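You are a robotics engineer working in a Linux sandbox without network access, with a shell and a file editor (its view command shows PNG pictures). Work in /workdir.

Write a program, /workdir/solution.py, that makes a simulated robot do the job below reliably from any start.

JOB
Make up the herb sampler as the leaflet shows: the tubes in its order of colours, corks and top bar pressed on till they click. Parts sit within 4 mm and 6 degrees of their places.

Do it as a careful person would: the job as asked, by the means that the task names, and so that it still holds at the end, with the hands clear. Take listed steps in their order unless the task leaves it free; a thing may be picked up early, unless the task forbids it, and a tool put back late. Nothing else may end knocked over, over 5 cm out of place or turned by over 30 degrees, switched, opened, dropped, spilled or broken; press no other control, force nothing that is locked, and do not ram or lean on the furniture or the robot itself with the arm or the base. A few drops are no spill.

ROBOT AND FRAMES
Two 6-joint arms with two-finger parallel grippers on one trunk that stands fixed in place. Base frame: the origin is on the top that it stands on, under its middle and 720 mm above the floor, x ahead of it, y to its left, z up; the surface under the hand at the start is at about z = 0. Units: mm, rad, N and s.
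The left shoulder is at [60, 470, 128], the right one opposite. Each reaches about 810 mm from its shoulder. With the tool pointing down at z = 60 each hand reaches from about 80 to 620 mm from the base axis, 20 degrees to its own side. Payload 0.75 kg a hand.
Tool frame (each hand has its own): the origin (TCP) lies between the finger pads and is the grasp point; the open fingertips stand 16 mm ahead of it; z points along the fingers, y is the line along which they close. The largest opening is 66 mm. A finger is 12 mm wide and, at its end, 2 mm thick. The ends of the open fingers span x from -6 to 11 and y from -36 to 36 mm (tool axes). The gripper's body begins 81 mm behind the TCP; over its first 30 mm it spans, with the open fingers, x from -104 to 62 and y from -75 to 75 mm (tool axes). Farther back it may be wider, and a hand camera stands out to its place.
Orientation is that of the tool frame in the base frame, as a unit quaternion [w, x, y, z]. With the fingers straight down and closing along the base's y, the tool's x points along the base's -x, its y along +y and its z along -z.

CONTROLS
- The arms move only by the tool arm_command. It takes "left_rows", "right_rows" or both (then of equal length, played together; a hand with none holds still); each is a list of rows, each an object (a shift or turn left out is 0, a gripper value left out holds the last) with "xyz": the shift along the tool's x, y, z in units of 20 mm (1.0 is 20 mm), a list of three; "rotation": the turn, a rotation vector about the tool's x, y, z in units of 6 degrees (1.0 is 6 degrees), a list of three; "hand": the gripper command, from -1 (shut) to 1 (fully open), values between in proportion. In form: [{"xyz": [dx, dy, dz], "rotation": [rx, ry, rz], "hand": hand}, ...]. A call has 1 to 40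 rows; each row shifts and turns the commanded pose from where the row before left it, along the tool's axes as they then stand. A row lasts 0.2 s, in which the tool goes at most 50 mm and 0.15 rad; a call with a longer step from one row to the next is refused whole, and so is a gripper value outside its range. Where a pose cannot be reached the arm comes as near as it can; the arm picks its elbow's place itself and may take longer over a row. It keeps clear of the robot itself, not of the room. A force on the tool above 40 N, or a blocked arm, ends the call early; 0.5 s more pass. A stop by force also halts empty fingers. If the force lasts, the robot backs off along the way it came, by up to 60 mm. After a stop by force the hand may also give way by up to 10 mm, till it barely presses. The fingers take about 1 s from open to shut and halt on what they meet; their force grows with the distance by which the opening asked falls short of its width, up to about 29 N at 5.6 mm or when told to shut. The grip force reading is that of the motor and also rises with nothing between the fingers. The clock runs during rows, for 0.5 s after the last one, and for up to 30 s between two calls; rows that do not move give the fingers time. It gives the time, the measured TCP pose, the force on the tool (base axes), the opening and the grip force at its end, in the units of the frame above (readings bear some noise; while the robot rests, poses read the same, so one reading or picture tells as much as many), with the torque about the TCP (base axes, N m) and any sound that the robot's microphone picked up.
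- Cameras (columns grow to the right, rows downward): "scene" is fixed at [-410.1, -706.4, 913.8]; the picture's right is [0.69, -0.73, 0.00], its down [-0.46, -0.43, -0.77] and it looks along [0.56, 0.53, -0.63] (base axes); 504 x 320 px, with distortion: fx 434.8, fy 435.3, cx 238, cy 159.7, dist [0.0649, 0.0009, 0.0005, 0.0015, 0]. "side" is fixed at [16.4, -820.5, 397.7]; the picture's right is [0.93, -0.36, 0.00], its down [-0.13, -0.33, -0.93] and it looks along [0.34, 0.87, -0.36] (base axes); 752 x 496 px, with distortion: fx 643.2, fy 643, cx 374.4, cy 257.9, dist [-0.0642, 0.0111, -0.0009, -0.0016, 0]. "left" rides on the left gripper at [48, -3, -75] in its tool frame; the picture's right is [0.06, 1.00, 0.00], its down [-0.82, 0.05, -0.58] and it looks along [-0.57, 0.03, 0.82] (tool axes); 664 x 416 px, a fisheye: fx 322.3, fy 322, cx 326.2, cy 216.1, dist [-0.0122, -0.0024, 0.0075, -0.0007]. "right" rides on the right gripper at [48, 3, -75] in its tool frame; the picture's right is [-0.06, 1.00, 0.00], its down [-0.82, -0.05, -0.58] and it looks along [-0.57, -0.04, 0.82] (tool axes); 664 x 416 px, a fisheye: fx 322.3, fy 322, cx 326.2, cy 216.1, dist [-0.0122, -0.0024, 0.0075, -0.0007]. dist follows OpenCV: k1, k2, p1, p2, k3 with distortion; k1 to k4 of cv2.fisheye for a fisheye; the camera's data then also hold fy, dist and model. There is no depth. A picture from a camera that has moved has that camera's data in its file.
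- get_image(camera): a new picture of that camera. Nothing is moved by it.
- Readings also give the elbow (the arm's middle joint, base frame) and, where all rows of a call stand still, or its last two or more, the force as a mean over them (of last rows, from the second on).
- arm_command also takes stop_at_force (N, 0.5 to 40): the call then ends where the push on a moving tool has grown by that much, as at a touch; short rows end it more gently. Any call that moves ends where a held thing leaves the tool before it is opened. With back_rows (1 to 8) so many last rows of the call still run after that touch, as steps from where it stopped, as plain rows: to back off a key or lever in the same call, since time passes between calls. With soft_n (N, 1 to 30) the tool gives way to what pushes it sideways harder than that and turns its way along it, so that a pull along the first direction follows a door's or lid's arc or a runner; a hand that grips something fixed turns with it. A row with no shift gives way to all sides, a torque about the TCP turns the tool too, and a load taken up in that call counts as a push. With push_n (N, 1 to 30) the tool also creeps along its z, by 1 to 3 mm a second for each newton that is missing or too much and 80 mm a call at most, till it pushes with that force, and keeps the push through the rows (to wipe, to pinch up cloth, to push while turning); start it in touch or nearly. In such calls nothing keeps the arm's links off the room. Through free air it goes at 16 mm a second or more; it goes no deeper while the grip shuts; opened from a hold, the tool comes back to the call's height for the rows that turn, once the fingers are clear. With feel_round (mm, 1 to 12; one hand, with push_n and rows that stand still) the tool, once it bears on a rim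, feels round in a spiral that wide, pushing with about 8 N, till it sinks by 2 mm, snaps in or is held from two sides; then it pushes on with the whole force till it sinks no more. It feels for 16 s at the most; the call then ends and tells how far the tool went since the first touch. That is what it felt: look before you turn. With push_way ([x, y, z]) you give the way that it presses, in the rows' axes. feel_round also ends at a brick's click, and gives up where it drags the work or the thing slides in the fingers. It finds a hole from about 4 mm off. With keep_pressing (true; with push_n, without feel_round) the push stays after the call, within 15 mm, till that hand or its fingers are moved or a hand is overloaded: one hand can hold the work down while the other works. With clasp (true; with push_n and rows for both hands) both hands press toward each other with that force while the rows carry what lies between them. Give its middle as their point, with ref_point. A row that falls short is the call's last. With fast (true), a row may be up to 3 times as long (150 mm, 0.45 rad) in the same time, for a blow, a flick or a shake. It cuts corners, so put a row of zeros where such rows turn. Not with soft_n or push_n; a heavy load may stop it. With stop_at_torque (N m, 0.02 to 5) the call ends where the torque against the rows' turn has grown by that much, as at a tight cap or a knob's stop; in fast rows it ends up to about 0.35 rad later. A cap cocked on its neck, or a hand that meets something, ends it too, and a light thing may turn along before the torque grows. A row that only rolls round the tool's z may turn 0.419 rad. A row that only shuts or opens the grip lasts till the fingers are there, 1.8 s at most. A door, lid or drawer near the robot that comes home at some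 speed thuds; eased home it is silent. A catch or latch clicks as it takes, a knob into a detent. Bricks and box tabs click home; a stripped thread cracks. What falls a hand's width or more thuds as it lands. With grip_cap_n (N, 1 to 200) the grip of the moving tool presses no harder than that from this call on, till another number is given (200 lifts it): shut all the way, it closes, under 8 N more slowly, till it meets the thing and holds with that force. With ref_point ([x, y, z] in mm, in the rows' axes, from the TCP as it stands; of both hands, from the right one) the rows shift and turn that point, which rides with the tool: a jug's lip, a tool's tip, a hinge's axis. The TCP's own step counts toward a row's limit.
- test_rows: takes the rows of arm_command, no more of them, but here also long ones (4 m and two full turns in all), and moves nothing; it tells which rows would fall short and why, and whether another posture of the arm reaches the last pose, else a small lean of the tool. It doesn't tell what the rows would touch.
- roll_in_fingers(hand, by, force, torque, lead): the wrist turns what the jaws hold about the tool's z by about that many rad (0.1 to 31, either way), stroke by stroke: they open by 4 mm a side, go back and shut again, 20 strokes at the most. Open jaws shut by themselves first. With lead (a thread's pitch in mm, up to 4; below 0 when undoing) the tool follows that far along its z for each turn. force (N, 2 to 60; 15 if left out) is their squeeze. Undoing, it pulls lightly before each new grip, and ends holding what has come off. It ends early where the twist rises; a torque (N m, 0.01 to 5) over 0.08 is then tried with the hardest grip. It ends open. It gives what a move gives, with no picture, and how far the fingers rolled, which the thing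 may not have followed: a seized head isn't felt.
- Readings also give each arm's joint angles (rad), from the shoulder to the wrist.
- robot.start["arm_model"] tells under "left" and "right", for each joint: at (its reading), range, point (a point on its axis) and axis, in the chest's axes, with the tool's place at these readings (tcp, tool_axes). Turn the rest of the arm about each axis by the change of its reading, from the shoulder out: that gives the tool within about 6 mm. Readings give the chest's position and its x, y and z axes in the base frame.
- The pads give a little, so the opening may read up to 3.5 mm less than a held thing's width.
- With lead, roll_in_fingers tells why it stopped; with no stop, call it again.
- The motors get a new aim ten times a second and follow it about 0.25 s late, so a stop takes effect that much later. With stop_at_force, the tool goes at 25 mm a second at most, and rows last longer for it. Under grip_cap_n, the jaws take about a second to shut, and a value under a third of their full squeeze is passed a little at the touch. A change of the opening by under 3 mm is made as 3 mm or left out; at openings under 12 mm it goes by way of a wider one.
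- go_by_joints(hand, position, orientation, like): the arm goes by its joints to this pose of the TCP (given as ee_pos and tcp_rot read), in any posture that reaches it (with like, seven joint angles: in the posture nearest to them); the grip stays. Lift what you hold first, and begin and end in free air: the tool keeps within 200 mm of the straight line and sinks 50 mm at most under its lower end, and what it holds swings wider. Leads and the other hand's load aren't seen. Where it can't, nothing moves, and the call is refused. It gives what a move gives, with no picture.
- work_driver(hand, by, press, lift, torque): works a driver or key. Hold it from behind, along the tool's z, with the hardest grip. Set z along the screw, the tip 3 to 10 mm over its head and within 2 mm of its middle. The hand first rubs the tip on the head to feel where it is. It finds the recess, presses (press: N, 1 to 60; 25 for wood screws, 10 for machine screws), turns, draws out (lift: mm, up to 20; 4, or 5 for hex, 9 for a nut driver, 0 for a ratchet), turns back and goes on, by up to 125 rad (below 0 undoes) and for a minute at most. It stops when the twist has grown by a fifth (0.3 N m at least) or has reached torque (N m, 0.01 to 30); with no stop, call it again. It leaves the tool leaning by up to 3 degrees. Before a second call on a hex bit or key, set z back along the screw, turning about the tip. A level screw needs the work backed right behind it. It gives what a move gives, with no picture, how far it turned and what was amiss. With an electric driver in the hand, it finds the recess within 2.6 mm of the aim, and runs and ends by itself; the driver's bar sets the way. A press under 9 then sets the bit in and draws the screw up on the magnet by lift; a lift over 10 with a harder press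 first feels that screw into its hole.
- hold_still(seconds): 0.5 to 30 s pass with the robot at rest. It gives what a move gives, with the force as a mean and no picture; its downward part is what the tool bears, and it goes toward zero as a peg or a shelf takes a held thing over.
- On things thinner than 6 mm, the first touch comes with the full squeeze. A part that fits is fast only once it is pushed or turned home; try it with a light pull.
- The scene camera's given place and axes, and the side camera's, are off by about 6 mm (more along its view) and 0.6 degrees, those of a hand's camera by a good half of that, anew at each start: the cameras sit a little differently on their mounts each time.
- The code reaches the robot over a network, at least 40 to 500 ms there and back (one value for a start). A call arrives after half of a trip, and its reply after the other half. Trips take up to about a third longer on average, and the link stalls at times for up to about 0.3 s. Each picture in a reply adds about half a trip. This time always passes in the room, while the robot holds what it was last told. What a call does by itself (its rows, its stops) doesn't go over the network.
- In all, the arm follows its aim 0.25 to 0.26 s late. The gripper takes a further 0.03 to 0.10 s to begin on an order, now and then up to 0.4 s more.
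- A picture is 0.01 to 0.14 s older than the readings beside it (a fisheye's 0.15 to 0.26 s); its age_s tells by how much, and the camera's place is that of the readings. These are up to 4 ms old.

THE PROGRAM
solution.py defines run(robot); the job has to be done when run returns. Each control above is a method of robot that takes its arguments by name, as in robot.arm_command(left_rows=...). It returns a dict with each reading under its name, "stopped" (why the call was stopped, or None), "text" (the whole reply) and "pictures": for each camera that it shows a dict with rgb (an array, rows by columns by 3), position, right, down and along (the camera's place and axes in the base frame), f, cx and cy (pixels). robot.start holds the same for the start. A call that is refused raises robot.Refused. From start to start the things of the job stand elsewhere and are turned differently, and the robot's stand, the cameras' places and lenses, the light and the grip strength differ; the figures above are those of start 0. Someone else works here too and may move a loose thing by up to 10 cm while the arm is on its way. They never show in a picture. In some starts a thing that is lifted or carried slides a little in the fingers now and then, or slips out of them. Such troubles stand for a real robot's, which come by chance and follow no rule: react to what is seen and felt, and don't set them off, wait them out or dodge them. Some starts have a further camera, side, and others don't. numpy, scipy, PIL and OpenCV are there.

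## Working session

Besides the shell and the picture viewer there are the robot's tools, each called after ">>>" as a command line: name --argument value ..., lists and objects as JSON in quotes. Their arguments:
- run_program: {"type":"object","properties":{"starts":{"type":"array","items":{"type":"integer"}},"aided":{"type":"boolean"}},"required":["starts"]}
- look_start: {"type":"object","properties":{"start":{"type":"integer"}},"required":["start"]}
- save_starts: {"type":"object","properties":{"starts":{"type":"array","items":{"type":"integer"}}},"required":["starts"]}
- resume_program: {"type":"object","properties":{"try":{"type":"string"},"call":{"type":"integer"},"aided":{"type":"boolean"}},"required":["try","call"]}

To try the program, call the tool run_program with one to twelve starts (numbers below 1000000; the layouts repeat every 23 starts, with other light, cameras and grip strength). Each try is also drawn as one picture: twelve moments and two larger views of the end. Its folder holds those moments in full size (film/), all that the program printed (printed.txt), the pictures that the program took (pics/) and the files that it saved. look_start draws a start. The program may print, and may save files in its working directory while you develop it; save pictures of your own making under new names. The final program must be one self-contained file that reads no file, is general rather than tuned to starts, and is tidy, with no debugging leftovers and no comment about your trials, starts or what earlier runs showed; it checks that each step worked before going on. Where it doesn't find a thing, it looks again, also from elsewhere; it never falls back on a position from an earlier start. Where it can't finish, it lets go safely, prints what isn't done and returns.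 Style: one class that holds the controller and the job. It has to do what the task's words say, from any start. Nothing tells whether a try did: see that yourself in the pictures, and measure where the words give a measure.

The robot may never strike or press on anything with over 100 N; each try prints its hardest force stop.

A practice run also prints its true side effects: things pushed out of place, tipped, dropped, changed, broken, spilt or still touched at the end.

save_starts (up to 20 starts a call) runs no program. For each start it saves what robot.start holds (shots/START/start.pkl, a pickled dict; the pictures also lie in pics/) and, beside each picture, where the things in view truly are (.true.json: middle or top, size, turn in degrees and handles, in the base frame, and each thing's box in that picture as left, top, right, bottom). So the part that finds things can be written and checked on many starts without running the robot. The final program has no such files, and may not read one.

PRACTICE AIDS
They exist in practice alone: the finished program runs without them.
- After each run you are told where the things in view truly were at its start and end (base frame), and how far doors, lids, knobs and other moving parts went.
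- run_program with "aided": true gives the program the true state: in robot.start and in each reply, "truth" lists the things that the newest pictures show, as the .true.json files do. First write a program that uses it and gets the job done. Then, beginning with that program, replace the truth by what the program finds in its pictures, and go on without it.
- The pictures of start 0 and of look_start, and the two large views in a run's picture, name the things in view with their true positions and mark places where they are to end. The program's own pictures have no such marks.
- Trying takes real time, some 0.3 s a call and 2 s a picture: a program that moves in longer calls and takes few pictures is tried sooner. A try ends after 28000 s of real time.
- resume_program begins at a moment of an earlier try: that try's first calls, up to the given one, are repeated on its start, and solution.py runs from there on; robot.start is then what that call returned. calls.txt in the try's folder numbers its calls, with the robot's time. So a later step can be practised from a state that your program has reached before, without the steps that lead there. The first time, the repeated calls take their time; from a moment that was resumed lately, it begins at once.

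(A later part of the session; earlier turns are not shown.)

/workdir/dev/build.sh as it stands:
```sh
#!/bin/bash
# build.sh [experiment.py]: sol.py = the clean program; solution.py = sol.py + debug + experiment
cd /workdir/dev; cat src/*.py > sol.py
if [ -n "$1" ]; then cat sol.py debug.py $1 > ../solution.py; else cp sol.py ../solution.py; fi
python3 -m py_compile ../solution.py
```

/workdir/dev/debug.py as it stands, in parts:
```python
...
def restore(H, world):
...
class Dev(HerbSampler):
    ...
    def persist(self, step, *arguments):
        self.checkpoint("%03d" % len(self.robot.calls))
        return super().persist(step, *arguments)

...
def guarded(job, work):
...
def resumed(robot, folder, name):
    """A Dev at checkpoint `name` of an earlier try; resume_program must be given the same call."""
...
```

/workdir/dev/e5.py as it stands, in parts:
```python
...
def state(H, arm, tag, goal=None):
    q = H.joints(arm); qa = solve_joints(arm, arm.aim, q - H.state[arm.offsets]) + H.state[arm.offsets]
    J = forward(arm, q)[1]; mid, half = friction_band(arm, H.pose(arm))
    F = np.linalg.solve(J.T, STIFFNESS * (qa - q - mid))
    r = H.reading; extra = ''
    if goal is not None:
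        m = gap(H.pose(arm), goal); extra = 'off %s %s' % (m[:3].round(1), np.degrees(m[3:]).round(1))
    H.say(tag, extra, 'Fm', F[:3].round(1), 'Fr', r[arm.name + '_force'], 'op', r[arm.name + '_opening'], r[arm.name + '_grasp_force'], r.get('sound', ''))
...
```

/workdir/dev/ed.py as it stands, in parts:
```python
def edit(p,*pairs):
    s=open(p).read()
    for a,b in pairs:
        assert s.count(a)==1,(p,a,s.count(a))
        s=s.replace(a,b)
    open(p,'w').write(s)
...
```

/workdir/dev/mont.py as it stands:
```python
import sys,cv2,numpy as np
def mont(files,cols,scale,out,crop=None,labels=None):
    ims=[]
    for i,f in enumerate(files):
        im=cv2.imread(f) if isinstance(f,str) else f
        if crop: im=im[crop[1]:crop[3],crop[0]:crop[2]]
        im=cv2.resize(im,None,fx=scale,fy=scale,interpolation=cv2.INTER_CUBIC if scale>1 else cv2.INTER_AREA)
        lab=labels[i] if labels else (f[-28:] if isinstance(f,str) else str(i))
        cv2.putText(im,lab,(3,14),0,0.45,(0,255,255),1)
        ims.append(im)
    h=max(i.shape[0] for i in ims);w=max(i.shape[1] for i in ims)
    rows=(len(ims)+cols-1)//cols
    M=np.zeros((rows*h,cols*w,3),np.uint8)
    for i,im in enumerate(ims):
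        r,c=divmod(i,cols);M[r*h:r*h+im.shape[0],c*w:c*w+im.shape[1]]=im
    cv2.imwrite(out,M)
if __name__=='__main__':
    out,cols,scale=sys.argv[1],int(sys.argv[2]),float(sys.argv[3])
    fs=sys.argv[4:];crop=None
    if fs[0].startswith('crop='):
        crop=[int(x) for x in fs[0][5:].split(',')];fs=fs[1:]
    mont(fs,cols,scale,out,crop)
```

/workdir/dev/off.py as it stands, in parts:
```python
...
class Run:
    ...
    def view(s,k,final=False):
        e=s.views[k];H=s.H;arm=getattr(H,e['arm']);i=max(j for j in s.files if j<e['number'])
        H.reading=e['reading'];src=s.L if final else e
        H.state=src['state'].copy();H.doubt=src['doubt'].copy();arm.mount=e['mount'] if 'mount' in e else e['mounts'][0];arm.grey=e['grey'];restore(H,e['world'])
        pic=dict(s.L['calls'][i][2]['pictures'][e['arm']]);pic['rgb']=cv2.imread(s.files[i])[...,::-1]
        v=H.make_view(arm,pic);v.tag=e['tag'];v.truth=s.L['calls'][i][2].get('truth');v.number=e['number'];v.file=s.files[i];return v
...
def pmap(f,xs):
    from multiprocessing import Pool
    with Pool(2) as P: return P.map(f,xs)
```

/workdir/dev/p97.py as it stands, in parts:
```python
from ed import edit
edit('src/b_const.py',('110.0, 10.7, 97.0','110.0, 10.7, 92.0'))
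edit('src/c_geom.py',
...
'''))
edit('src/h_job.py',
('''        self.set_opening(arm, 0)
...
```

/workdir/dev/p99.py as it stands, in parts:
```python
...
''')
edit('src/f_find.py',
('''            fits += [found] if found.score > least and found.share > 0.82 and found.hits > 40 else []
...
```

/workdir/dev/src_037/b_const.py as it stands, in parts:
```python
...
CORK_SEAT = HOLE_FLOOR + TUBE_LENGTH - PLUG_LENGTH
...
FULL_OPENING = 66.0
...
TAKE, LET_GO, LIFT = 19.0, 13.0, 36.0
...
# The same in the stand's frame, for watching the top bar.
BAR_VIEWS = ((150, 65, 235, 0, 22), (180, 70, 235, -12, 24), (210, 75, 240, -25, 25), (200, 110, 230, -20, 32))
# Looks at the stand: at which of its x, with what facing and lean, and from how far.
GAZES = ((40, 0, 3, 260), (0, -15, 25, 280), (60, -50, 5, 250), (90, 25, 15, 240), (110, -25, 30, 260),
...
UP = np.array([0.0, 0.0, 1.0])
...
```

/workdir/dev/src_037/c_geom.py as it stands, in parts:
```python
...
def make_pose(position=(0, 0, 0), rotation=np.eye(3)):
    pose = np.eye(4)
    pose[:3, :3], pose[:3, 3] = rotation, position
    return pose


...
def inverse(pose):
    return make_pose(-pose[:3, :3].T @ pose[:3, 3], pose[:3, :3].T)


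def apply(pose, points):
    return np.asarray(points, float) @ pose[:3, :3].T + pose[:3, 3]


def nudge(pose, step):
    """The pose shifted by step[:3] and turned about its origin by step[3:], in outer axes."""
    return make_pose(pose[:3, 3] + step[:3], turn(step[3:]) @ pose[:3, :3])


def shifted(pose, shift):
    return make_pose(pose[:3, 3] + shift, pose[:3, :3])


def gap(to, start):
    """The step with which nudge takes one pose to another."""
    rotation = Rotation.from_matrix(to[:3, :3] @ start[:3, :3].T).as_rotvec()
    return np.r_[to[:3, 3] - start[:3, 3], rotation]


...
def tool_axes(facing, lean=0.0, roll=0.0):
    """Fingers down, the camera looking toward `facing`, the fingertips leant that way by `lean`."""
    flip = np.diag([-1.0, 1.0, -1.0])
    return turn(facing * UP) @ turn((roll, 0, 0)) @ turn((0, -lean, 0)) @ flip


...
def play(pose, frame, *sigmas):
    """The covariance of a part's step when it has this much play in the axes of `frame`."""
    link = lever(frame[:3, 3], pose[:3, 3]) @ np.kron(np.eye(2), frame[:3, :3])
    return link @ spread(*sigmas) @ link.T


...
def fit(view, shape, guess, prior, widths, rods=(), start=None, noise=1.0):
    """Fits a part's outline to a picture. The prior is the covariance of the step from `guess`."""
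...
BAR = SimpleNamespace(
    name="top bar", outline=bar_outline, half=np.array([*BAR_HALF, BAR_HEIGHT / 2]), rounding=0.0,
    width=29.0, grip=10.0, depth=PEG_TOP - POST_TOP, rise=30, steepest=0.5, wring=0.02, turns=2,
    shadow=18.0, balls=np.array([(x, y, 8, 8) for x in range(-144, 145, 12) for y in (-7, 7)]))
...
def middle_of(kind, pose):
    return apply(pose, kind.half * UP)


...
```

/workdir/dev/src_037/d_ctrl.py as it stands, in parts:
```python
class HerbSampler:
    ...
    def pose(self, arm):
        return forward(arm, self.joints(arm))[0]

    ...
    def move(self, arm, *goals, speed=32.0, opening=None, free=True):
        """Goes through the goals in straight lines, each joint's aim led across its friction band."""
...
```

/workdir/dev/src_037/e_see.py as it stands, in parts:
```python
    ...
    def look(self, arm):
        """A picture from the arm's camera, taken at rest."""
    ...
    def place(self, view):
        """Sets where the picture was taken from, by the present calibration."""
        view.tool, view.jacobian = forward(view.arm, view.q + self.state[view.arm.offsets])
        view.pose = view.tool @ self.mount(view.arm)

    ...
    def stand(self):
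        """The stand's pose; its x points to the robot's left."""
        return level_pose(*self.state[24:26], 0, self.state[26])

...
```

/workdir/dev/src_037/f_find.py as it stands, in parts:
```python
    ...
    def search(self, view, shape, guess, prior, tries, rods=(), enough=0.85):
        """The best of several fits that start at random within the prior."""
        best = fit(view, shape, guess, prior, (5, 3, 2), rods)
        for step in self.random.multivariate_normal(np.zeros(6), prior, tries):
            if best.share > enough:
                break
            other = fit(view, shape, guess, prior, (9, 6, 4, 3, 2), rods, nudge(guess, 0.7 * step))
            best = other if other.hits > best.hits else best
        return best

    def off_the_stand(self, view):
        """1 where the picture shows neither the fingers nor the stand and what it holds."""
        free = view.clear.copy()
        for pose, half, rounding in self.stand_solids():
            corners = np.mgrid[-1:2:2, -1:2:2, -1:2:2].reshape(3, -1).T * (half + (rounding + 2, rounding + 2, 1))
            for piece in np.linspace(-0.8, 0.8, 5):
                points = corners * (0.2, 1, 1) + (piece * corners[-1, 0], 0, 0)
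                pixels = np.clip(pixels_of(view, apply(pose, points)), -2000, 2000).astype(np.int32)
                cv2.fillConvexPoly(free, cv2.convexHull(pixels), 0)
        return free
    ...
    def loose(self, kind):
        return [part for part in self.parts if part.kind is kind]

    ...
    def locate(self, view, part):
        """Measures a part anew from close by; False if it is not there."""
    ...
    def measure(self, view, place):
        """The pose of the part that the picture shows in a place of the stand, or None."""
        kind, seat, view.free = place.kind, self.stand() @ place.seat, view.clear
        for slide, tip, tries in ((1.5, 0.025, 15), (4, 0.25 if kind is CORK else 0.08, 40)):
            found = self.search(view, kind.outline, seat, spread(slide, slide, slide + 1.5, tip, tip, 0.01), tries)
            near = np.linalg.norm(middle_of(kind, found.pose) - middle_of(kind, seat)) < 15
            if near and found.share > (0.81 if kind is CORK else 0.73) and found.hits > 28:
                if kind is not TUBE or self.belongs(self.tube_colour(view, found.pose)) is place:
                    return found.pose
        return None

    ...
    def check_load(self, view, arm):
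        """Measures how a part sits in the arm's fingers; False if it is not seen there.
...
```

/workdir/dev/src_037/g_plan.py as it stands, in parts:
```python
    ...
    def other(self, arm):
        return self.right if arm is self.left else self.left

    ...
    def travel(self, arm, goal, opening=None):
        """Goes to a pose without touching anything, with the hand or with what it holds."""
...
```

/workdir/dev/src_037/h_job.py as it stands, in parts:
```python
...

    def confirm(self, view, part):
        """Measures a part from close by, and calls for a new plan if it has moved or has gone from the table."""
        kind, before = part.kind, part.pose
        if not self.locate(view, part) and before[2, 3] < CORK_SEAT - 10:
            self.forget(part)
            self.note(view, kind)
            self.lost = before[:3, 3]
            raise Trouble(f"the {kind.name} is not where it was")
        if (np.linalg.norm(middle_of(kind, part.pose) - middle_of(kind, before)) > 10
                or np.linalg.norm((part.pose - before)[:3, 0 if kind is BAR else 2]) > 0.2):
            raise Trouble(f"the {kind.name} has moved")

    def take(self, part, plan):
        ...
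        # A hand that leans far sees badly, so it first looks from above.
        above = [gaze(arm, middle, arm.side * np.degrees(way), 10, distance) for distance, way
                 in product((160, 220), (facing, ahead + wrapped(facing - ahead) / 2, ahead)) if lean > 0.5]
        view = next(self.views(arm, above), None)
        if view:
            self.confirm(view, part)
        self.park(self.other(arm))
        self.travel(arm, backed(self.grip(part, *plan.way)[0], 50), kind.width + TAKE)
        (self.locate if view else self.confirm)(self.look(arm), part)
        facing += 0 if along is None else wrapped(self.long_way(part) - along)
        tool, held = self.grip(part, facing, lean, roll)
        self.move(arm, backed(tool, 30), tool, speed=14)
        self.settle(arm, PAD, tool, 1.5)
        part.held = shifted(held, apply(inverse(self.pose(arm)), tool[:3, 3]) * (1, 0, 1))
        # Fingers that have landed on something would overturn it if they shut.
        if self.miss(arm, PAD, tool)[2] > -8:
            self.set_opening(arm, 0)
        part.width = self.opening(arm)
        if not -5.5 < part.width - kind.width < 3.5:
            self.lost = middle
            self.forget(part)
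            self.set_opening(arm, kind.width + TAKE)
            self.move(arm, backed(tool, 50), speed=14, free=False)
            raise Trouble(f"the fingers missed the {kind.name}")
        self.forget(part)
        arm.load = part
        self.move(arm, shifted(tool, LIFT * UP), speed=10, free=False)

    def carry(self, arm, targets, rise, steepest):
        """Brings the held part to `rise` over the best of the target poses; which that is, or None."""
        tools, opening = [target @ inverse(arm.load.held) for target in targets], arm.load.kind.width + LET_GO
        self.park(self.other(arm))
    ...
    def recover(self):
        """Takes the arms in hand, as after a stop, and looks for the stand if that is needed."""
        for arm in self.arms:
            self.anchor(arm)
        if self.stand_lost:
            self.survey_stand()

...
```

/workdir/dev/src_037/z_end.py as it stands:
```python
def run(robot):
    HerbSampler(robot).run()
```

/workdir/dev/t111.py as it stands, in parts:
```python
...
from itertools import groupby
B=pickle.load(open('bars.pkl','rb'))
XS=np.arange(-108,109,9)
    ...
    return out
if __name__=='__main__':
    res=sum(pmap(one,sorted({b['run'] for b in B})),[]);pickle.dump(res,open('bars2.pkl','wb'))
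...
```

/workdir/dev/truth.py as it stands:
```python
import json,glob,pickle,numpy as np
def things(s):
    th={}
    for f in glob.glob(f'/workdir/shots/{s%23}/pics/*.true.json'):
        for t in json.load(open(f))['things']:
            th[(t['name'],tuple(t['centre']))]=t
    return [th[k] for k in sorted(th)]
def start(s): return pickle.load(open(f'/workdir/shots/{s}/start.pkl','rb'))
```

View /tmp/a.png

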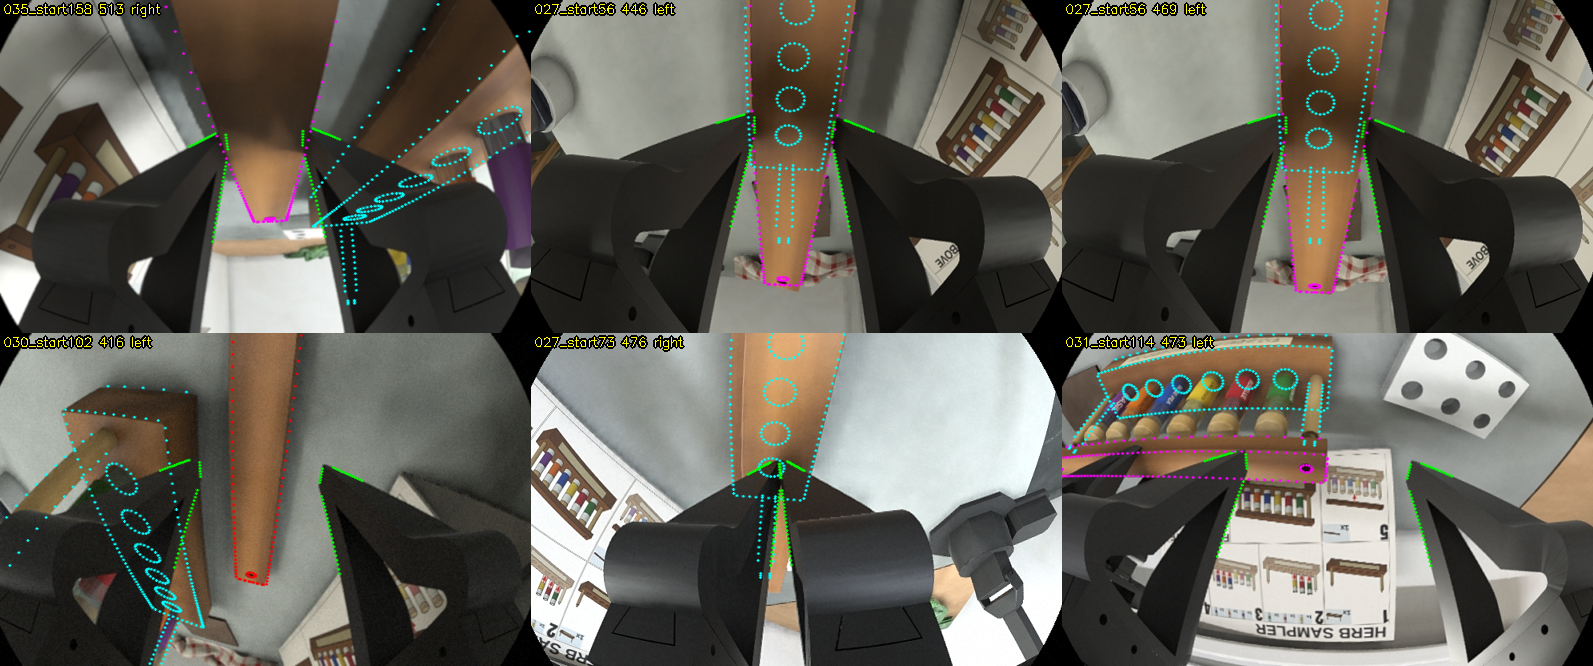

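```bash
cd /workdir/dev; python3 - <<'E'
from ed import edit
edit('src/f_find.py', ('''            best = other if other.hits > best.hits else best
        return best

    def off_the_stand''','''            best = other if other.hits > best.hits else best
        return self.match_ends(view, best, prior, rods) if shape is bar_outline else best

    def match_ends(self, view, found, prior, rods):
        """The top bar's sides fit anywhere along it, so this tries whether its ends fit better further on."""
        along = np.r_[found.pose[:3, 0], 0, 0, 0]
        fits = [fit(view, bar_outline, nudge(found.pose, x * along), prior + 36 * np.outer(along, along),
                    (6, 4, 3, 2), rods) for x in range(-117, 118, 9)]
        return max([found] + [other for other in fits if other.hits > 30 and other.share > 0.7],
                   key=lambda each: each.hits * each.share ** 2 * (1.2 if each is found else 1))

    def off_the_stand'''),
('''            near = np.linalg.norm(middle_of(kind, found.pose) - middle_of(kind, seat)) < 15
''','''            near = kind is BAR or np.linalg.norm(middle_of(kind, found.pose) - middle_of(kind, seat)) < 15
'''))
edit('src/h_job.py', ('''    def confirm(self, view, part):
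        """Measures a part from close by, and calls for a new plan if it has moved or has gone from the table."""
        kind, before = part.kind, part.pose
        if not self.locate(view, part) and before[2, 3] < CORK_SEAT - 10:
''','''    def confirm(self, view, part, just_seen=False):
        """Measures a part from close by, and calls for a new plan if it has moved or has gone from the table."""
        kind, before = part.kind, part.pose
        if not (self.locate(view, part) or just_seen) and before[2, 3] < CORK_SEAT - 10:
'''),('''        (self.locate if view else self.confirm)(self.look(arm), part)
''','''        self.confirm(self.look(arm), part, view is not None)
'''),('''        self.move(arm, shifted(tool, LIFT * UP), speed=10, free=False)

''','''        self.move(arm, shifted(tool, LIFT * UP), speed=10, free=False)
        if kind is BAR:
            self.check_load(self.look(arm), arm)

'''))
E
./build.sh none.py; cat > t112.py <<'E'
"""bar views: with the true guess nothing may slide; with a slid guess the truth must come back"""
from off import *
B=pickle.load(open('bars.pkl','rb'))
def one(run):
    R=Run(run);out=[];rng=np.random.default_rng(1)
    for b in [b for b in B if b['run']==run]:
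        for x in (0,rng.uniform(12,100),-rng.uniform(12,100)):
            v=R.view(b['k']);H=R.H;H.state=b['state'].copy();H.place(v);pose=b['pose'];H.setbacks=0
            guess=shifted(b['guess'],x*pose[:3,0])
            if b['what']=='locate':
                part=H.loose(BAR)[0];part.pose=guess;got=part.pose if H.locate(v,part) else None
            elif b['what']=='measure':
                pl=H.places[-1];pl.seat=inverse(H.stand())@guess;got=H.measure(v,pl)
            else:
                arm=[a for a in H.arms if a.load][0];arm.load.held=inverse(H.pose(arm))@guess
                got=H.pose(arm)@arm.load.held if H.check_load(v,arm) else None
            out.append((b['what'],run,b['num'],round(x),None if got is None else ((got-pose)[:3,3]@pose[:3,:3]).round(1)))
    return out
if __name__=='__main__':
    res=sum(pmap(one,sorted({b['run'] for b in B})),[])
    for what in ('locate','own','watch','measure'):
        for zero in (True,False):
            rs=[r for r in res if r[0]==what and (r[3]==0)==zero];none=[r for r in rs if r[4] is None];bad=[r for r in rs if r[4] is not None and np.linalg.norm(r[4])>(2 if zero else 8)]
            print(what,'true guess' if zero else 'slid guess',len(rs),'none',len(none),'bad',len(bad),' '.join('%s:%d x%d%s'%(r[1][-8:].replace('start',''),r[2],r[3],r[4].tolist()) for r in bad[:9]))
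E
time python3 t112.py
```

```text
locate true guess 66 none 0 bad 2 102:416 x0[-9.0, 1.7, -4.4] 183:512 x0[-1.2, -1.0, 2.7]
locate slid guess 132 none 0 bad 6 _56:440 x-96[-11.0, 2.3, -6.3] 102:416 x57[-9.0, 1.6, -4.7] 102:416 x-96[-8.9, 1.7, -4.7] 112:498 x-96[7.0, -1.6, 4.3] 118:438 x57[41.0, -2.1, 19.4] 130:441 x57[39.8, -2.1, 19.6]
own true guess 70 none 0 bad 13 _54:484 x0[2.2, 0.0, 0.3] _56:446 x0[4.6, 0.0, 0.4] _56:469 x0[-10.2, -0.1, -0.1] _68:516 x0[3.4, -0.0, -0.1] 102:422 x0[-10.6, 0.0, -0.4] 102:446 x0[-4.0, -0.1, 0.0] 109:558 x0[2.8, 0.0, 0.1] 112:510 x0[-3.2, -0.1, -0.1] 115:451 x0[-2.8, -0.0, 0.0]
own slid guess 140 none 1 bad 10 _56:469 x85[-10.7, -0.1, -0.2] _56:469 x-48[-13.6, -0.1, -0.3] 102:422 x25[-10.3, 0.0, -0.6] 102:422 x-95[-14.9, -0.3, 0.7] 102:446 x-49[-10.7, -0.0, -0.4] 158:513 x39[45.0, 0.0, -0.1] 158:513 x-49[45.6, -0.0, -0.1] 159:452 x25[9.6, 0.1, -0.4] 181:513 x-49[9.9, -0.1, -0.2]
watch true guess 66 none 0 bad 1 116:504 x0[3.5, 0.0, 0.3]
watch slid guess 132 none 6 bad 8 _60:435 x-49[-48.7, 0.0, -0.0] _68:520 x39[-67.9, -0.9, -0.4] _68:520 x-49[-49.7, 0.4, 0.1] 113:448 x-49[68.2, -0.0, 0.1] 114:473 x-49[-51.2, 0.7, -14.7] 119:512 x39[39.9, -0.0, -0.0] 162:527 x-59[-58.1, -0.2, -0.2] 191:463 x39[28.5, -0.0, -0.1]
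measure true guess 61 none 0 bad 2 115:467 x0[2.4, -0.0, -0.9] 190:491 x0[79.1, 0.3, -0.7]
measure slid guess 122 none 0 bad 3 108:474 x-14[-8.6, -0.0, -0.4] 190:491 x39[78.9, 0.9, 0.3] 190:491 x-49[-49.4, -0.1, -0.1]
real	2m54.713s
user	5m38.492s
sys	0m1.271s
```

```bash
cd /workdir/dev; cat > t113.py <<'E'
"""own view of the held bar, old and new, against the watcher (free along the bar)"""
from off import *
B=pickle.load(open('bars.pkl','rb'))
def one(run):
    R=Run(run);out=[];bs=[b for b in B if b['run']==run]
    for b,w in zip(bs,bs[1:]):
        if b['what']!='own' or w['what']!='watch': continue
        v=R.view(w['k']);H=R.H;H.state=w['state'].copy();H.place(v);arm=[a for a in H.arms if a.load][0]
        f=fit(v,bar_outline,w['pose'],play(w['pose'],w['pose'],10,.3,1,.005,.01,.001),(9,6,4,3,2));ref=inverse(H.pose(arm))@f.pose
        v=R.view(b['k']);H.state=b['state'].copy();H.place(v);arm=[a for a in H.arms if a.load][0];H.setbacks=0;T=inverse(H.pose(arm))
        H.check_load(v,arm);d=lambda p:round(float((p-ref)[:3,3]@ref[:3,0]),1)
        out.append((run[-8:].replace('start',''),b['num'],d(T@b['guess']),d(T@b['pose']),d(arm.load.held),round(f.share,2)))
    return out
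if __name__=='__main__':
    res=sum(pmap(one,sorted({b['run'] for b in B})),[]);a=np.array([r[2:5] for r in res])
    print(len(a),'rms guess/old/new',np.sqrt((a**2).mean(0)).round(2),'median',np.median(abs(a),0))
    for r in res:
        if abs(r[3]-r[4])>1 or abs(r[4])>3: print(r)
E
time python3 t113.py
```

```text
65 rms guess/old/new [1.89 1.93 2.64] median [1.  1.1 1.5]
('_54', 484, -2.1, -1.1, 1.1, 1.0)
('_56', 446, -0.9, -6.8, -11.1, 0.6)
('_56', 469, 7.1, 5.9, -4.4, 0.72)
('_68', 516, -1.7, -0.4, 3.0, 0.66)
('_68', 534, -0.5, 1.5, 5.2, 0.81)
('109', 558, 0.0, -0.7, 2.1, 0.95)
('112', 510, -0.1, -1.0, -4.2, 0.79)
('115', 451, 1.2, 0.6, -2.2, 0.8)
('116', 497, 6.7, 5.3, 5.3, 0.49)
('116', 515, 0.6, 0.1, -4.0, 0.88)
('116', 546, -3.5, -3.4, -3.4, 0.96)
('162', 524, 0.5, 1.3, -7.4, 0.81)
('162', 543, 0.2, 0.8, -4.8, 0.78)
real	0m11.484s
user	0m20.549s
sys	0m0.907s
```

```bash
cd /workdir/dev; python3 - <<'E'
from ed import edit
edit('src/f_find.py', ('''        return max([found] + [other for other in fits if other.hits > 30 and other.share > 0.7],
                   key=lambda each: each.hits * each.share ** 2 * (1.2 if each is found else 1))
''','''        best = max([found] + [other for other in fits if other.hits > 30 and other.share > 0.7],
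                   key=lambda each: each.hits * each.share ** 2 * (1.2 if each is found else 1))
        return best if abs(gap(best.pose, found.pose) @ along) > 12 else found
'''))
E
./build.sh none.py; python3 t113.py | head -1; cat e23.py; grep -n "def resumed" -A22 debug.py; cat e29.py; head -c 600 ../runs/037_start190/calls.txt; grep -n "^46[4-9]\|^47[5-7]" ../runs/037_start190/calls.txt | cut -c1-120
```

```text
65 rms guess/old/new [1.89 1.93 2.21] median [1.  1.1 1.1]


def resumed_at(robot, folder, number):
    """A Dev as it was at picture `number` of an earlier try."""
    L = pickle.load(open(folder + "/log.pkl", "rb"))
    class Old:
        start = L["start"]
        def __getattr__(self, key): return getattr(robot, key)
    H = Dev(Old())
    cps = sorted(f for f in os.listdir(folder) if f.startswith("cp_") and f[3].isdigit() and int(f[3:-4]) <= number)
    H.resume(folder + "/" + cps[-1])
    e = [e for e in L["views"] if e["number"] == number][0]
    restore(H, e["world"]); H.state, H.doubt = e["state"], e["doubt"]
    H.reading = H.robot.hold_still(seconds=0.5)
    H.recover()
    return H


def run(robot):
    H = resumed_at(robot, "/workdir/runs/022_start9", 423)
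    def work():
        for place in H.places:
            if not place.done: H.persist(H.put, place)
        H.persist(H.clear_away)
    guarded(H, work)
198:def resumed(robot, folder, name):
199-    """A Dev at checkpoint `name` of an earlier try; resume_program must be given the same call."""
200-    class Old:
201-        start = pickle.load(open(folder + "/log.pkl", "rb"))["start"]
202-        def __getattr__(self, key): return getattr(robot, key)
203-    H = Dev(Old())
204-    H.resume("%s/cp_%s.pkl" % (folder, name))
205-    H.reading = H.robot.hold_still(seconds=0.5)
206-    return H
207-
208-
209-class Dropper(Dev):
210-    """Lets go of parts on the way, for practice. drops: {(kind name, n-th carry): part of the way}"""
211-    drops, carries, due = {}, None, None
212-
213-    def carry(self, arm, *args):
214-        self.carries = self.carries or {}
215-        name = arm.load.kind.name
216-        self.carries[name] = self.carries.get(name, 0) + 1
217-        self.due = self.drops.get((name, self.carries[name]))
218-        try: return super().carry(arm, *args)
219-        finally: self.due = None
220-

class Slipper(Dev):
    """Every part slips once during its first lift."""
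    slips = 0

    def persist(self, step, *arguments):
        self.slips = 0
        return super().persist(step, *arguments)

    def move(self, arm, *goals, **how):
        if how.get("speed") == 10 and arm.load and not self.slips:
            self.slips, height = 1, np.random.uniform(10, 28)
            super().move(arm, shifted(goals[0], (height - LIFT) * UP), **how)
            self.say("FORCED SLIP", arm.load.kind.name, round(height))
            self.set_opening(arm, self.opening(arm) + 5)
            arm.load, self.lost = None, self.pose(arm)[:3, 3]
            super().move(arm, shifted(goals[0], 4 * UP), **how)
            raise Trouble("forced slip")
        return super().move(arm, *goals, **how)


def run(robot):
    H = Slipper(robot)
    guarded(H, H.run)
1 0.8 s go_by_joints
2 1.6 s go_by_joints
3 4.7 s arm_command
4 7.0 s arm_command
5 8.1 s hold_still
6 8.2 s get_image
7 10.3 s arm_command
8 11.6 s hold_still
9 11.8 s get_image
10 14.5 s arm_command
11 15.6 s hold_still
12 15.9 s get_image
13 19.1 s arm_command
14 20.2 s hold_still
15 20.4 s get_image
16 24.6 s arm_command
17 25.8 s hold_still
18 25.9 s get_image
19 29.6 s arm_command
20 33.8 s arm_command
21 35.0 s hold_still
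22 35.1 s get_image
23 38.3 s arm_command
24 39.5 s hold_still
25 39.6 s get_image
26 43.8 s arm_command
27 44.9 s hold_still
28 45.1 s get_image
29 49.6 s arm_command464:464 815.5 s arm_command
465:465 816.7 s arm_command
466:466 819.0 s arm_command
467:467 823.4 s arm_command
468:468 824.5 s hold_still
469:469 824.6 s get_image
475:475 834.6 s arm_command
476:476 837.0 s arm_command
477:477 838.2 s hold_still
```

```bash
cd /workdir/dev; cat > t114.py <<'E'
"""which watching poses can be had in each layout"""
from off import *
VIEWS=list(BAR_VIEWS)+[(215,20,245,-45,25),(225,-10,245,-65,25),(220,40,255,-45,15),(230,-40,240,-80,25),(190,20,255,-30,10),(170,0,260,0,0),(200,0,260,-45,5)]
def one(run):
    R=Run(run);ks=[k for k,e in enumerate(R.views) if e['tag']=='insert' and any(l and l['kind']=='top bar' for l in e['world']['loads'])]
    if not ks: return ''
    v=R.view(ks[0]);H=R.H;arm=[a for a in H.arms if a.load][0];w=H.other(arm);H.move=lambda *a,**k:None;s=''
    for x,y,z,facing,lean in VIEWS:
        axes=tool_axes(H.state[26]-np.pi/2+w.side*np.radians(facing),np.radians(lean));goal=make_pose(apply(H.stand(),(w.side*x,y,z)),axes)
        try: H.travel(w,goal,FULL_OPENING);s+='+'
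        except NoWay: s+='.'
    return '%s L%d %s %s'%(run[-3:],R.seed%23,w.name[0],s[:4]+' '+s[4:])
if __name__=='__main__':
    print('; '.join(pmap(one,sorted(glob.glob('/workdir/runs/03[01]_*')))))
E
time python3 t114.py
```

```text
100 L8 r .+++ +++++++; 101 L9 r .+++ +++++++; 102 L10 r .+++ +++++++; 103 L11 r ++++ +++++++; 104 L12 l ++++ +++++++; 105 L13 l ++++ +++++++; 106 L14 r .+++ +++++++; 107 L15 r .+++ +++++++; 108 L16 r ++++ +++++++; 109 L17 l ++++ +++++++; 110 L18 r .++. +++++++; 111 L19 r .+++ +++++++; 112 L20 r ++++ +++++++; 113 L21 r ++++ +++++++; 114 L22 l ++++ +++++++; 115 L0 l ++++ +++++++; 116 L1 r ++++ +++++++; 117 L2 r .+++ +++++.+; 118 L3 r ++++ +++++++; 119 L4 l ++++ +++++++; 120 L5 r ..++ +++++++; 121 L6 r .... +++++++; 122 L7 l ++++ +++++++; 130 L15 r .+++ +++++++
real	0m3.333s
user	0m5.840s
sys	0m0.255s
```

```bash
cd /workdir/dev; python3 - <<'E'
from ed import edit
edit('src/b_const.py', ('''BAR_VIEWS = ((150, 65, 235, 0, 22), (180, 70, 235, -12, 24), (210, 75, 240, -25, 25), (200, 110, 230, -20, 32))
''','''BAR_VIEWS = ((150, 65, 235, 0, 22), (180, 70, 235, -12, 24), (210, 75, 240, -25, 25), (200, 110, 230, -20, 32),
             (215, 20, 245, -45, 25), (190, 20, 255, -30, 10))
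'''))
E
ls ../runs/037_start190/cp_* | tail -3; sed -n '/def resume(/,/^def /p' debug.py | head -50; cat > e30.py <<'E'


def run(robot):
    H = resumed(robot, "/workdir/runs/037_start190", "456")
    def work():
        for place in H.places:
            if not place.done: H.persist(H.put, place)
        H.persist(H.clear_away)
    guarded(H, work)
E
./build.sh e30.py
```

```text
../runs/037_start190/cp_407.pkl
../runs/037_start190/cp_456.pkl
../runs/037_start190/cp_end.pkl
    def resume(self, path):
        cp = pickle.load(open(path, "rb"))
        restore(self, cp["world"]); self.state, self.doubt = cp["state"], cp["doubt"]
        for arm, values in zip((self.left, self.right), cp["arms"]): vars(arm).update(values)

    def persist(self, step, *arguments):
        self.checkpoint("%03d" % len(self.robot.calls))
        return super().persist(step, *arguments)

    def __init__(self, robot):
        super().__init__(Spy(robot))
        self.say, self.shots, self.tag = self.robot.say, [], ""
        self.truth0 = robot.start.get("truth")

    def look(self, arm, *args, **kwargs):
        view = super().look(arm, *args, **kwargs)
        view.number = len(self.robot.calls)
        self.shots.append(dict(number=view.number, arm=arm.name, tag=self.tag, reading=plain(self.reading),
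                               state=self.state.copy(), doubt=self.doubt.copy(), mount=arm.mount,
                               grey=arm.grey, world=dump(self)))
        return view

    def save(self):
        pickle.dump(dict(start=plain(self.robot.start), calls=self.robot.calls, views=self.shots,
                         state=self.state, doubt=self.doubt), open("log.pkl", "wb"))

    def true(self, word):
        return [t for t in self.truth0 if word in t["name"]]


def guarded(job, work):
```

>>> resume_program --try "037_start190" --call 456

```text
start 190: the program ran to its end; ended at 965 s after 104 calls; force stops 0; side effects: none; picture: runs/038_start190/film.png
truly, at the start (base frame, mm): teak tube stand middle [296.0, 50.0, 73.0], turned -121.0 degrees; moringa tube middle [360.0, 378.0, 61.0], turned -76.0 degrees; roselle tube middle [302.0, 364.0, 61.0], turned -76.0 degrees; lemongrass tube middle [388.0, 266.0, 61.0], turned -76.0 degrees; blue pea tube middle [316.0, 308.0, 61.0], turned -76.0 degrees; turmeric tube middle [330.0, 251.0, 61.0], turned -76.0 degrees; basil tube middle [374.0, 322.0, 61.0], turned -76.0 degrees; cork middle [313.0, -151.0, 13.0], turned -126.0 degrees; cork middle [311.0, -252.0, 18.0], turned 74.0 degrees; cork middle [386.0, -336.0, 12.0], turned 39.0 degrees; cork middle [404.0, -170.0, 12.0], turned 163.0 degrees; cork middle [421.0, -264.0, 13.0], turned -172.0 degrees; cork middle [341.0, -357.0, 13.0], turned 133.0 degrees; top bar middle [456.0, 30.0, 8.0], turned -90.0 degrees; filling block middle [345.0, 315.0, 13.0], turned -76.0 degrees; small parts board middle [340.0, -261.0, 3.0], turned -106.0 degrees
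truly, at the end (base frame, mm): teak tube stand middle [296.0, 50.0, 73.0], turned -121.0 degrees; moringa tube middle [350.0, 140.0, 65.0], turned -165.0 degrees; roselle tube middle [329.0, 104.0, 65.0], turned -144.0 degrees; lemongrass tube middle [307.0, 68.0, 65.0], turned -104.0 degrees; blue pea tube middle [285.0, 32.0, 65.0], turned -149.0 degrees; turmeric tube middle [264.0, -4.0, 65.0], turned -127.0 degrees; basil tube middle [243.0, -40.0, 65.0], turned -127.0 degrees; cork middle [307.0, 68.0, 121.0], turned -156.0 degrees; cork middle [264.0, -4.0, 121.0], turned 91.0 degrees; cork middle [243.0, -40.0, 121.0], turned 92.0 degrees; cork middle [285.0, 32.0, 121.0], turned 180.0 degrees; cork middle [329.0, 104.0, 121.0], turned -119.0 degrees; cork middle [350.0, 140.0, 121.0], turned -128.0 degrees; top bar middle [296.0, 50.0, 142.0], turned -121.0 degrees; filling block middle [345.0, 315.0, 13.0], turned -76.0 degrees; tea towel middle [347.0, -479.0, 15.0], its own corners [[223.0, -441.0, 1.0], [210.0, -563.0, 1.0], [485.0, -576.0, 1.0], [500.0, -434.0, 1.0]], 44% lying open
```

```bash
cd /workdir/dev; cut -c1-150 ../runs/038_start190/log.txt | grep -v "track\|wring" | head -60; cat > e31.py <<'E'


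def run(robot):
    L = pickle.load(open("/workdir/runs/037_start190/log.pkl", "rb"))
    H = resumed(robot, "/workdir/runs/037_start190", "456")
    e = [e for e in L["views"] if e["number"] == 478][0]
    restore(H, e["world"]); H.state, H.doubt = e["state"], e["doubt"]
    H.recover()
    def work():
        for place in H.places:
            if not place.done: H.persist(H.put, place)
        H.persist(H.clear_away)
    guarded(H, work)
E
./build.sh e31.py
```

```text
[1 801s] CHECKPOINT 001 1
[1 801s] > put top bar
[4 806s] > take top bar([451.5, 38.7, 8.2] t0) plan(L [271, 18, 0] c3)
[7 812s]     locate v7 top bar([462.2, 112.5, 7.8] t0) -> True
[7 812s] TROUBLE in take top bar([451.5, 38.7, 8.2] t0) plan(L [271, 18, 0] c3) : the top bar has moved
[7 812s] > recover 
[9 815s] > put top bar
[12 820s] > take top bar([462.2, 112.5, 7.8] t0) plan(L [272, 10, 0] c6)
[15 826s]     locate v15 top bar([462.2, 112.2, 8.3] t0) -> True
[17 830s]     opening 0 29.1 33.2
[20 834s]     load v20 L True [-0.5, 0.1, 0.0][0.0, -0.3, 0.1]
[21 838s]     carry L [[291.8, 57.1, 134.0] [291.8, 57.1, 134.0]] 30 0.50 -> 0
[21 838s] > insert L [0.0, 0.0, 134.0]
[23 839s]     load v23 L True [0.2, -0.1, -0.1][-0.0, -0.2, 0.0]
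[27 846s]     load v27 R True [-1.1, 0.0, -1.0][0.0, -0.7, -0.0]
[28 848s]       ease [0.1, 1.6, -4.2, -0.4] -> [0.3, -0.3, -1.1, 0.3]
[29 850s]       ease [0.3, -0.3, -10.1, 0.3] -> [0.4, 0.0, -5.7, 0.4]
[31 854s]       ease [0.4, 0.0, -2.0, 0.4] -> [0.4, -0.0, -2.0, 0.4]
[33 857s]       ease [0.4, 0.1, -2.0, 0.4] -> [0.4, 0.1, -2.0, 0.4]
[34 858s]       ease [0.4, 0.1, -2.0, 0.4] -> [0.3, 0.2, -2.0, 0.4]
[35 860s]       ease [0.3, 0.2, -2.0, 0.4] -> [0.3, 0.1, -1.9, 0.2]
[36 861s]       ease [0.3, 0.1, -2.0, 0.2] -> [0.3, 0.1, -2.0, 0.2]
[40 866s]     load v40 L True [0.3, -0.0, 0.9][0.0, -0.5, 0.0]
[43 870s]     load v43 R True [-0.2, 0.0, -1.0][0.1, -0.7, -0.0]
[44 871s]       ease [-0.7, 0.1, -4.0, 0.2] -> [-0.3, -0.6, -1.9, 0.2]
[45 873s]       ease [-0.3, -0.6, -1.9, 0.2] -> [1.0, 0.1, 2.0, 0.2]
[46 874s]       ease [1.0, 0.1, 2.0, 0.2] -> [0.7, 0.6, 2.0, 0.1]
[47 875s]       ease [0.7, 0.6, 2.0, 0.1] -> [-0.7, 0.1, 0.9, -0.6]
[48 876s]       ease [-0.7, 0.1, 0.9, -0.6] -> [-0.7, -0.2, 0.7, -0.6]
[49 877s]       ease [-0.7, -0.2, 0.7, -0.6] -> [-0.5, -0.3, 0.5, 0.0]
[50 879s]       ease [-0.5, -0.3, -8.5, 0.0] -> [0.5, 0.3, -5.8, 0.2]
[52 883s]       ease [0.4, 0.5, -2.0, 0.2] -> [0.4, 0.5, -2.0, 0.2]
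[53 884s]       ease [0.4, 0.5, -2.0, 0.2] -> [0.4, 0.5, -2.0, 0.2]
[54 885s]       ease [0.4, 0.5, -2.0, 0.2] -> [0.4, 0.4, -1.9, 0.2]
[55 886s]       ease [0.4, 0.4, -2.0, 0.2] -> [0.4, 0.4, -2.0, 0.2]
[57 890s]       ease [0.4, 0.4, -2.0, 0.1] -> [0.3, 0.4, -2.0, 0.1]
[60 893s]     load v60 L True [0.2, -0.0, 1.0][-0.0, -0.1, -0.2]
[63 896s]     load v63 R True [-0.8, 0.0, -1.2][-0.0, -0.7, -0.0]
[64 898s]       ease [0.7, 1.9, -4.2, 0.0] -> [-0.0, 0.3, -0.4, 0.2]
[65 900s]       ease [-0.0, 0.3, -9.4, 0.2] -> [-0.1, 0.1, -6.0, 0.1]
[67 904s]       ease [-0.1, 0.2, -2.0, 0.1] -> [-0.1, 0.3, -2.0, 0.1]
[68 905s]       ease [-0.1, 0.3, -2.0, 0.1] -> [-0.1, 0.3, -2.0, 0.1]
[69 906s]       ease [-0.1, 0.3, -2.0, 0.1] -> [-0.2, 0.2, -2.0, 0.1]
[71 910s]       ease [-0.1, 0.2, -2.0, 0.1] -> [-0.1, 0.2, -2.0, 0.1]
[72 911s]       ease [-0.1, 0.2, -2.0, 0.1] -> [-0.2, 0.2, -2.0, 0.4]
[76 917s]     load v76 L True [0.2, -0.0, 1.3][-0.1, -0.5, 0.0]
[79 920s]     load v79 R True [-0.8, 0.0, -1.5][0.0, -0.9, -0.0]
[80 922s]       ease [0.1, -1.3, -4.0, 0.2] -> [-0.3, 0.4, -0.8, 0.3]
[81 924s]       ease [-0.3, 0.4, -9.8, 0.3] -> [0.6, 1.1, -5.5, 0.1]
[83 928s]       ease [1.3, 0.9, -6.0, 0.3] -> [0.8, 1.3, -5.0, 0.3]
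[85 932s]       ease [0.7, 1.3, -3.8, 0.7] -> [0.6, 1.2, -2.7, 0.7]
[87 934s]     opening 42.30 42.1 0.0
[88 937s] > inspect top bar
[90 938s]     measure v90 top bar [-0.3, -1.0, 0.3][-0.3, 0.1, -0.2]
[90 938s] > thumb top bar 0
[95 948s]       ease [0.4, -0.3, -6.2, 0.4] -> [-0.2, -1.0, -0.9, -0.8]
[96 950s]       ease [-0.2, -1.0, -9.9, -0.8] -> [0.3, 0.7, -4.1, 0.0]
[96 950s]     touch [-0.8, -0.1, 153.1] lean 25
[97 952s]       pressed [-0.1, -0.0, -0.2] [0.8, 0.0, 8.6]
[98 953s]       pressed [-0.7, -0.3, -0.4] [3.4, -0.3, 14.5]
```

>>> resume_program --try "037_start190" --call 476

```text
start 190: the program ran to its end; ended at 987 s after 101 calls; force stops 0; side effects: none; picture: runs/039_start190/film.png
truly, at the start (base frame, mm): teak tube stand middle [296.0, 50.0, 73.0], turned -121.0 degrees; moringa tube middle [360.0, 378.0, 61.0], turned -76.0 degrees; roselle tube middle [302.0, 364.0, 61.0], turned -76.0 degrees; lemongrass tube middle [388.0, 266.0, 61.0], turned -76.0 degrees; blue pea tube middle [316.0, 308.0, 61.0], turned -76.0 degrees; turmeric tube middle [330.0, 251.0, 61.0], turned -76.0 degrees; basil tube middle [374.0, 322.0, 61.0], turned -76.0 degrees; cork middle [313.0, -151.0, 13.0], turned -126.0 degrees; cork middle [311.0, -252.0, 18.0], turned 74.0 degrees; cork middle [386.0, -336.0, 12.0], turned 39.0 degrees; cork middle [404.0, -170.0, 12.0], turned 163.0 degrees; cork middle [421.0, -264.0, 13.0], turned -172.0 degrees; cork middle [341.0, -357.0, 13.0], turned 133.0 degrees; top bar middle [456.0, 30.0, 8.0], turned -90.0 degrees; filling block middle [345.0, 315.0, 13.0], turned -76.0 degrees; small parts board middle [340.0, -261.0, 3.0], turned -106.0 degrees
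truly, at the end (base frame, mm): teak tube stand middle [296.0, 50.0, 73.0], turned -121.0 degrees; moringa tube middle [350.0, 140.0, 65.0], turned -165.0 degrees; roselle tube middle [329.0, 104.0, 65.0], turned -144.0 degrees; lemongrass tube middle [307.0, 68.0, 65.0], turned -104.0 degrees; blue pea tube middle [285.0, 32.0, 65.0], turned -149.0 degrees; turmeric tube middle [264.0, -4.0, 65.0], turned -127.0 degrees; basil tube middle [243.0, -40.0, 65.0], turned -127.0 degrees; cork middle [307.0, 68.0, 121.0], turned -156.0 degrees; cork middle [264.0, -4.0, 121.0], turned 91.0 degrees; cork middle [243.0, -40.0, 121.0], turned 92.0 degrees; cork middle [285.0, 32.0, 121.0], turned 180.0 degrees; cork middle [329.0, 104.0, 121.0], turned -119.0 degrees; cork middle [350.0, 140.0, 121.0], turned -128.0 degrees; top bar middle [296.0, 50.0, 142.0], turned -121.0 degrees; filling block middle [345.0, 315.0, 13.0], turned -76.0 degrees; tea towel middle [347.0, -479.0, 15.0], its own corners [[223.0, -441.0, 1.0], [210.0, -563.0, 1.0], [485.0, -576.0, 1.0], [500.0, -434.0, 1.0]], 44% lying open
```

```bash
cd /workdir/dev; cut -c1-150 ../runs/039_start190/log.txt | grep -v "wring\|ease" | head -50; rm -f /tmp/a.png; python3 show.py 2 1.1 038_start190:27,79 039_start190:5,16
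```

```text
[1 838s] > recover 
[3 840s] CHECKPOINT 003 3
[3 840s] > put top bar
[3 840s] > inspect top bar
[5 841s]     track v5 [0.0, -0.1, -0.0][-0.0, 0.0, 0.0] fit(60 0.97)
[5 841s]     measure v5 top bar [37.2, 66.3, 6.3][2.9, -1.9, 0.1]
[5 841s] TROUBLE in put top bar : top bar sits askew
[5 841s] > recover 
[7 843s] > put top bar
[10 846s]     track v10 [0.1, -0.1, -0.0][0.0, -0.0, 0.0] fit(61 0.94)
[10 846s] > take top bar([328.6, 122.9, 148.3] t3) plan(L [240, 10, 0] c6)
[13 850s]     locate v13 top bar([328.2, 122.4, 150.1] t4) -> True
[15 855s]     opening 0 29.1 33.2
[18 858s]     load v18 L True [-0.2, 0.1, 0.5][0.0, -0.2, 0.1]
[19 861s]     carry L [[291.6, 57.0, 134.0] [291.6, 57.0, 134.0]] 30 0.50 -> 0
[19 861s] > insert L [0.0, 0.0, 134.0]
[21 862s]     load v21 L True [0.6, -0.0, -0.2][0.0, -0.1, -0.0]
[25 869s]     track v25 [-0.3, 0.6, -0.0][0.0, 0.0, -0.0] fit(84 0.89)
[25 869s]     load v25 R True [-0.8, 0.0, -1.2][-0.0, -1.0, -0.0]
[39 890s]     load v39 L True [0.7, -0.0, 1.1][0.0, 0.2, -0.1]
[42 893s]     track v42 [-0.1, 0.1, -0.0][0.0, 0.0, -0.0] fit(85 0.92)
[42 893s]     load v42 R True [-0.2, 0.0, -1.0][0.1, -1.0, -0.0]
[54 911s]     load v54 L True [0.4, -0.0, 0.9][0.0, 0.4, -0.0]
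[57 914s]     track v57 [-0.0, 0.1, 0.0][-0.0, 0.0, -0.0] fit(86 0.93)
[57 914s]     load v57 R True [-0.6, 0.0, -0.9][-0.0, -1.0, -0.0]
[71 936s]     load v71 L True [0.4, -0.1, 0.9][0.1, -0.1, 0.0]
[74 940s]     track v74 [-0.0, 0.1, 0.0][-0.0, 0.0, -0.0] fit(85 0.90)
[74 940s]     load v74 R True [-0.2, 0.0, -0.9][0.1, -0.9, -0.0]
[83 955s]     opening 42.30 42.1 0.0
[84 958s] > inspect top bar
[86 959s]     track v86 [0.0, -0.0, 0.0][-0.0, 0.0, 0.0] fit(55 0.89)
[86 959s]     measure v86 top bar [-0.2, -0.7, 0.2][-0.3, 0.3, -0.2]
[86 959s] > thumb top bar 0
[90 966s]     track v90 [0.1, 0.0, -0.0][-0.0, -0.0, 0.0] fit(23 0.92)
[93 971s]     touch [-0.5, -1.2, 152.8] lean 17
[94 973s]       pressed [-0.0, 0.0, -0.1] [5.0, -0.2, 10.2]
[95 974s]       pressed [-0.4, 0.3, -0.5] [7.3, -1.0, 14.8]
[96 976s]       pressed [-0.6, 0.1, -0.7] [6.9, -1.7, 18.3]
[97 977s]       pressed [-0.6, -0.0, -1.0] [10.9, -3.9, 20.8]
[98 979s] SOUND heard: snap
[98 979s]       pressed [-1.7, 0.8, -1.7] [10.4, -3.9, 22.4]
[99 980s]       pressed [-0.8, -1.3, 0.2] [3.7, -0.2, -2.2]
[100 982s] CHECKPOINT 100 100
```

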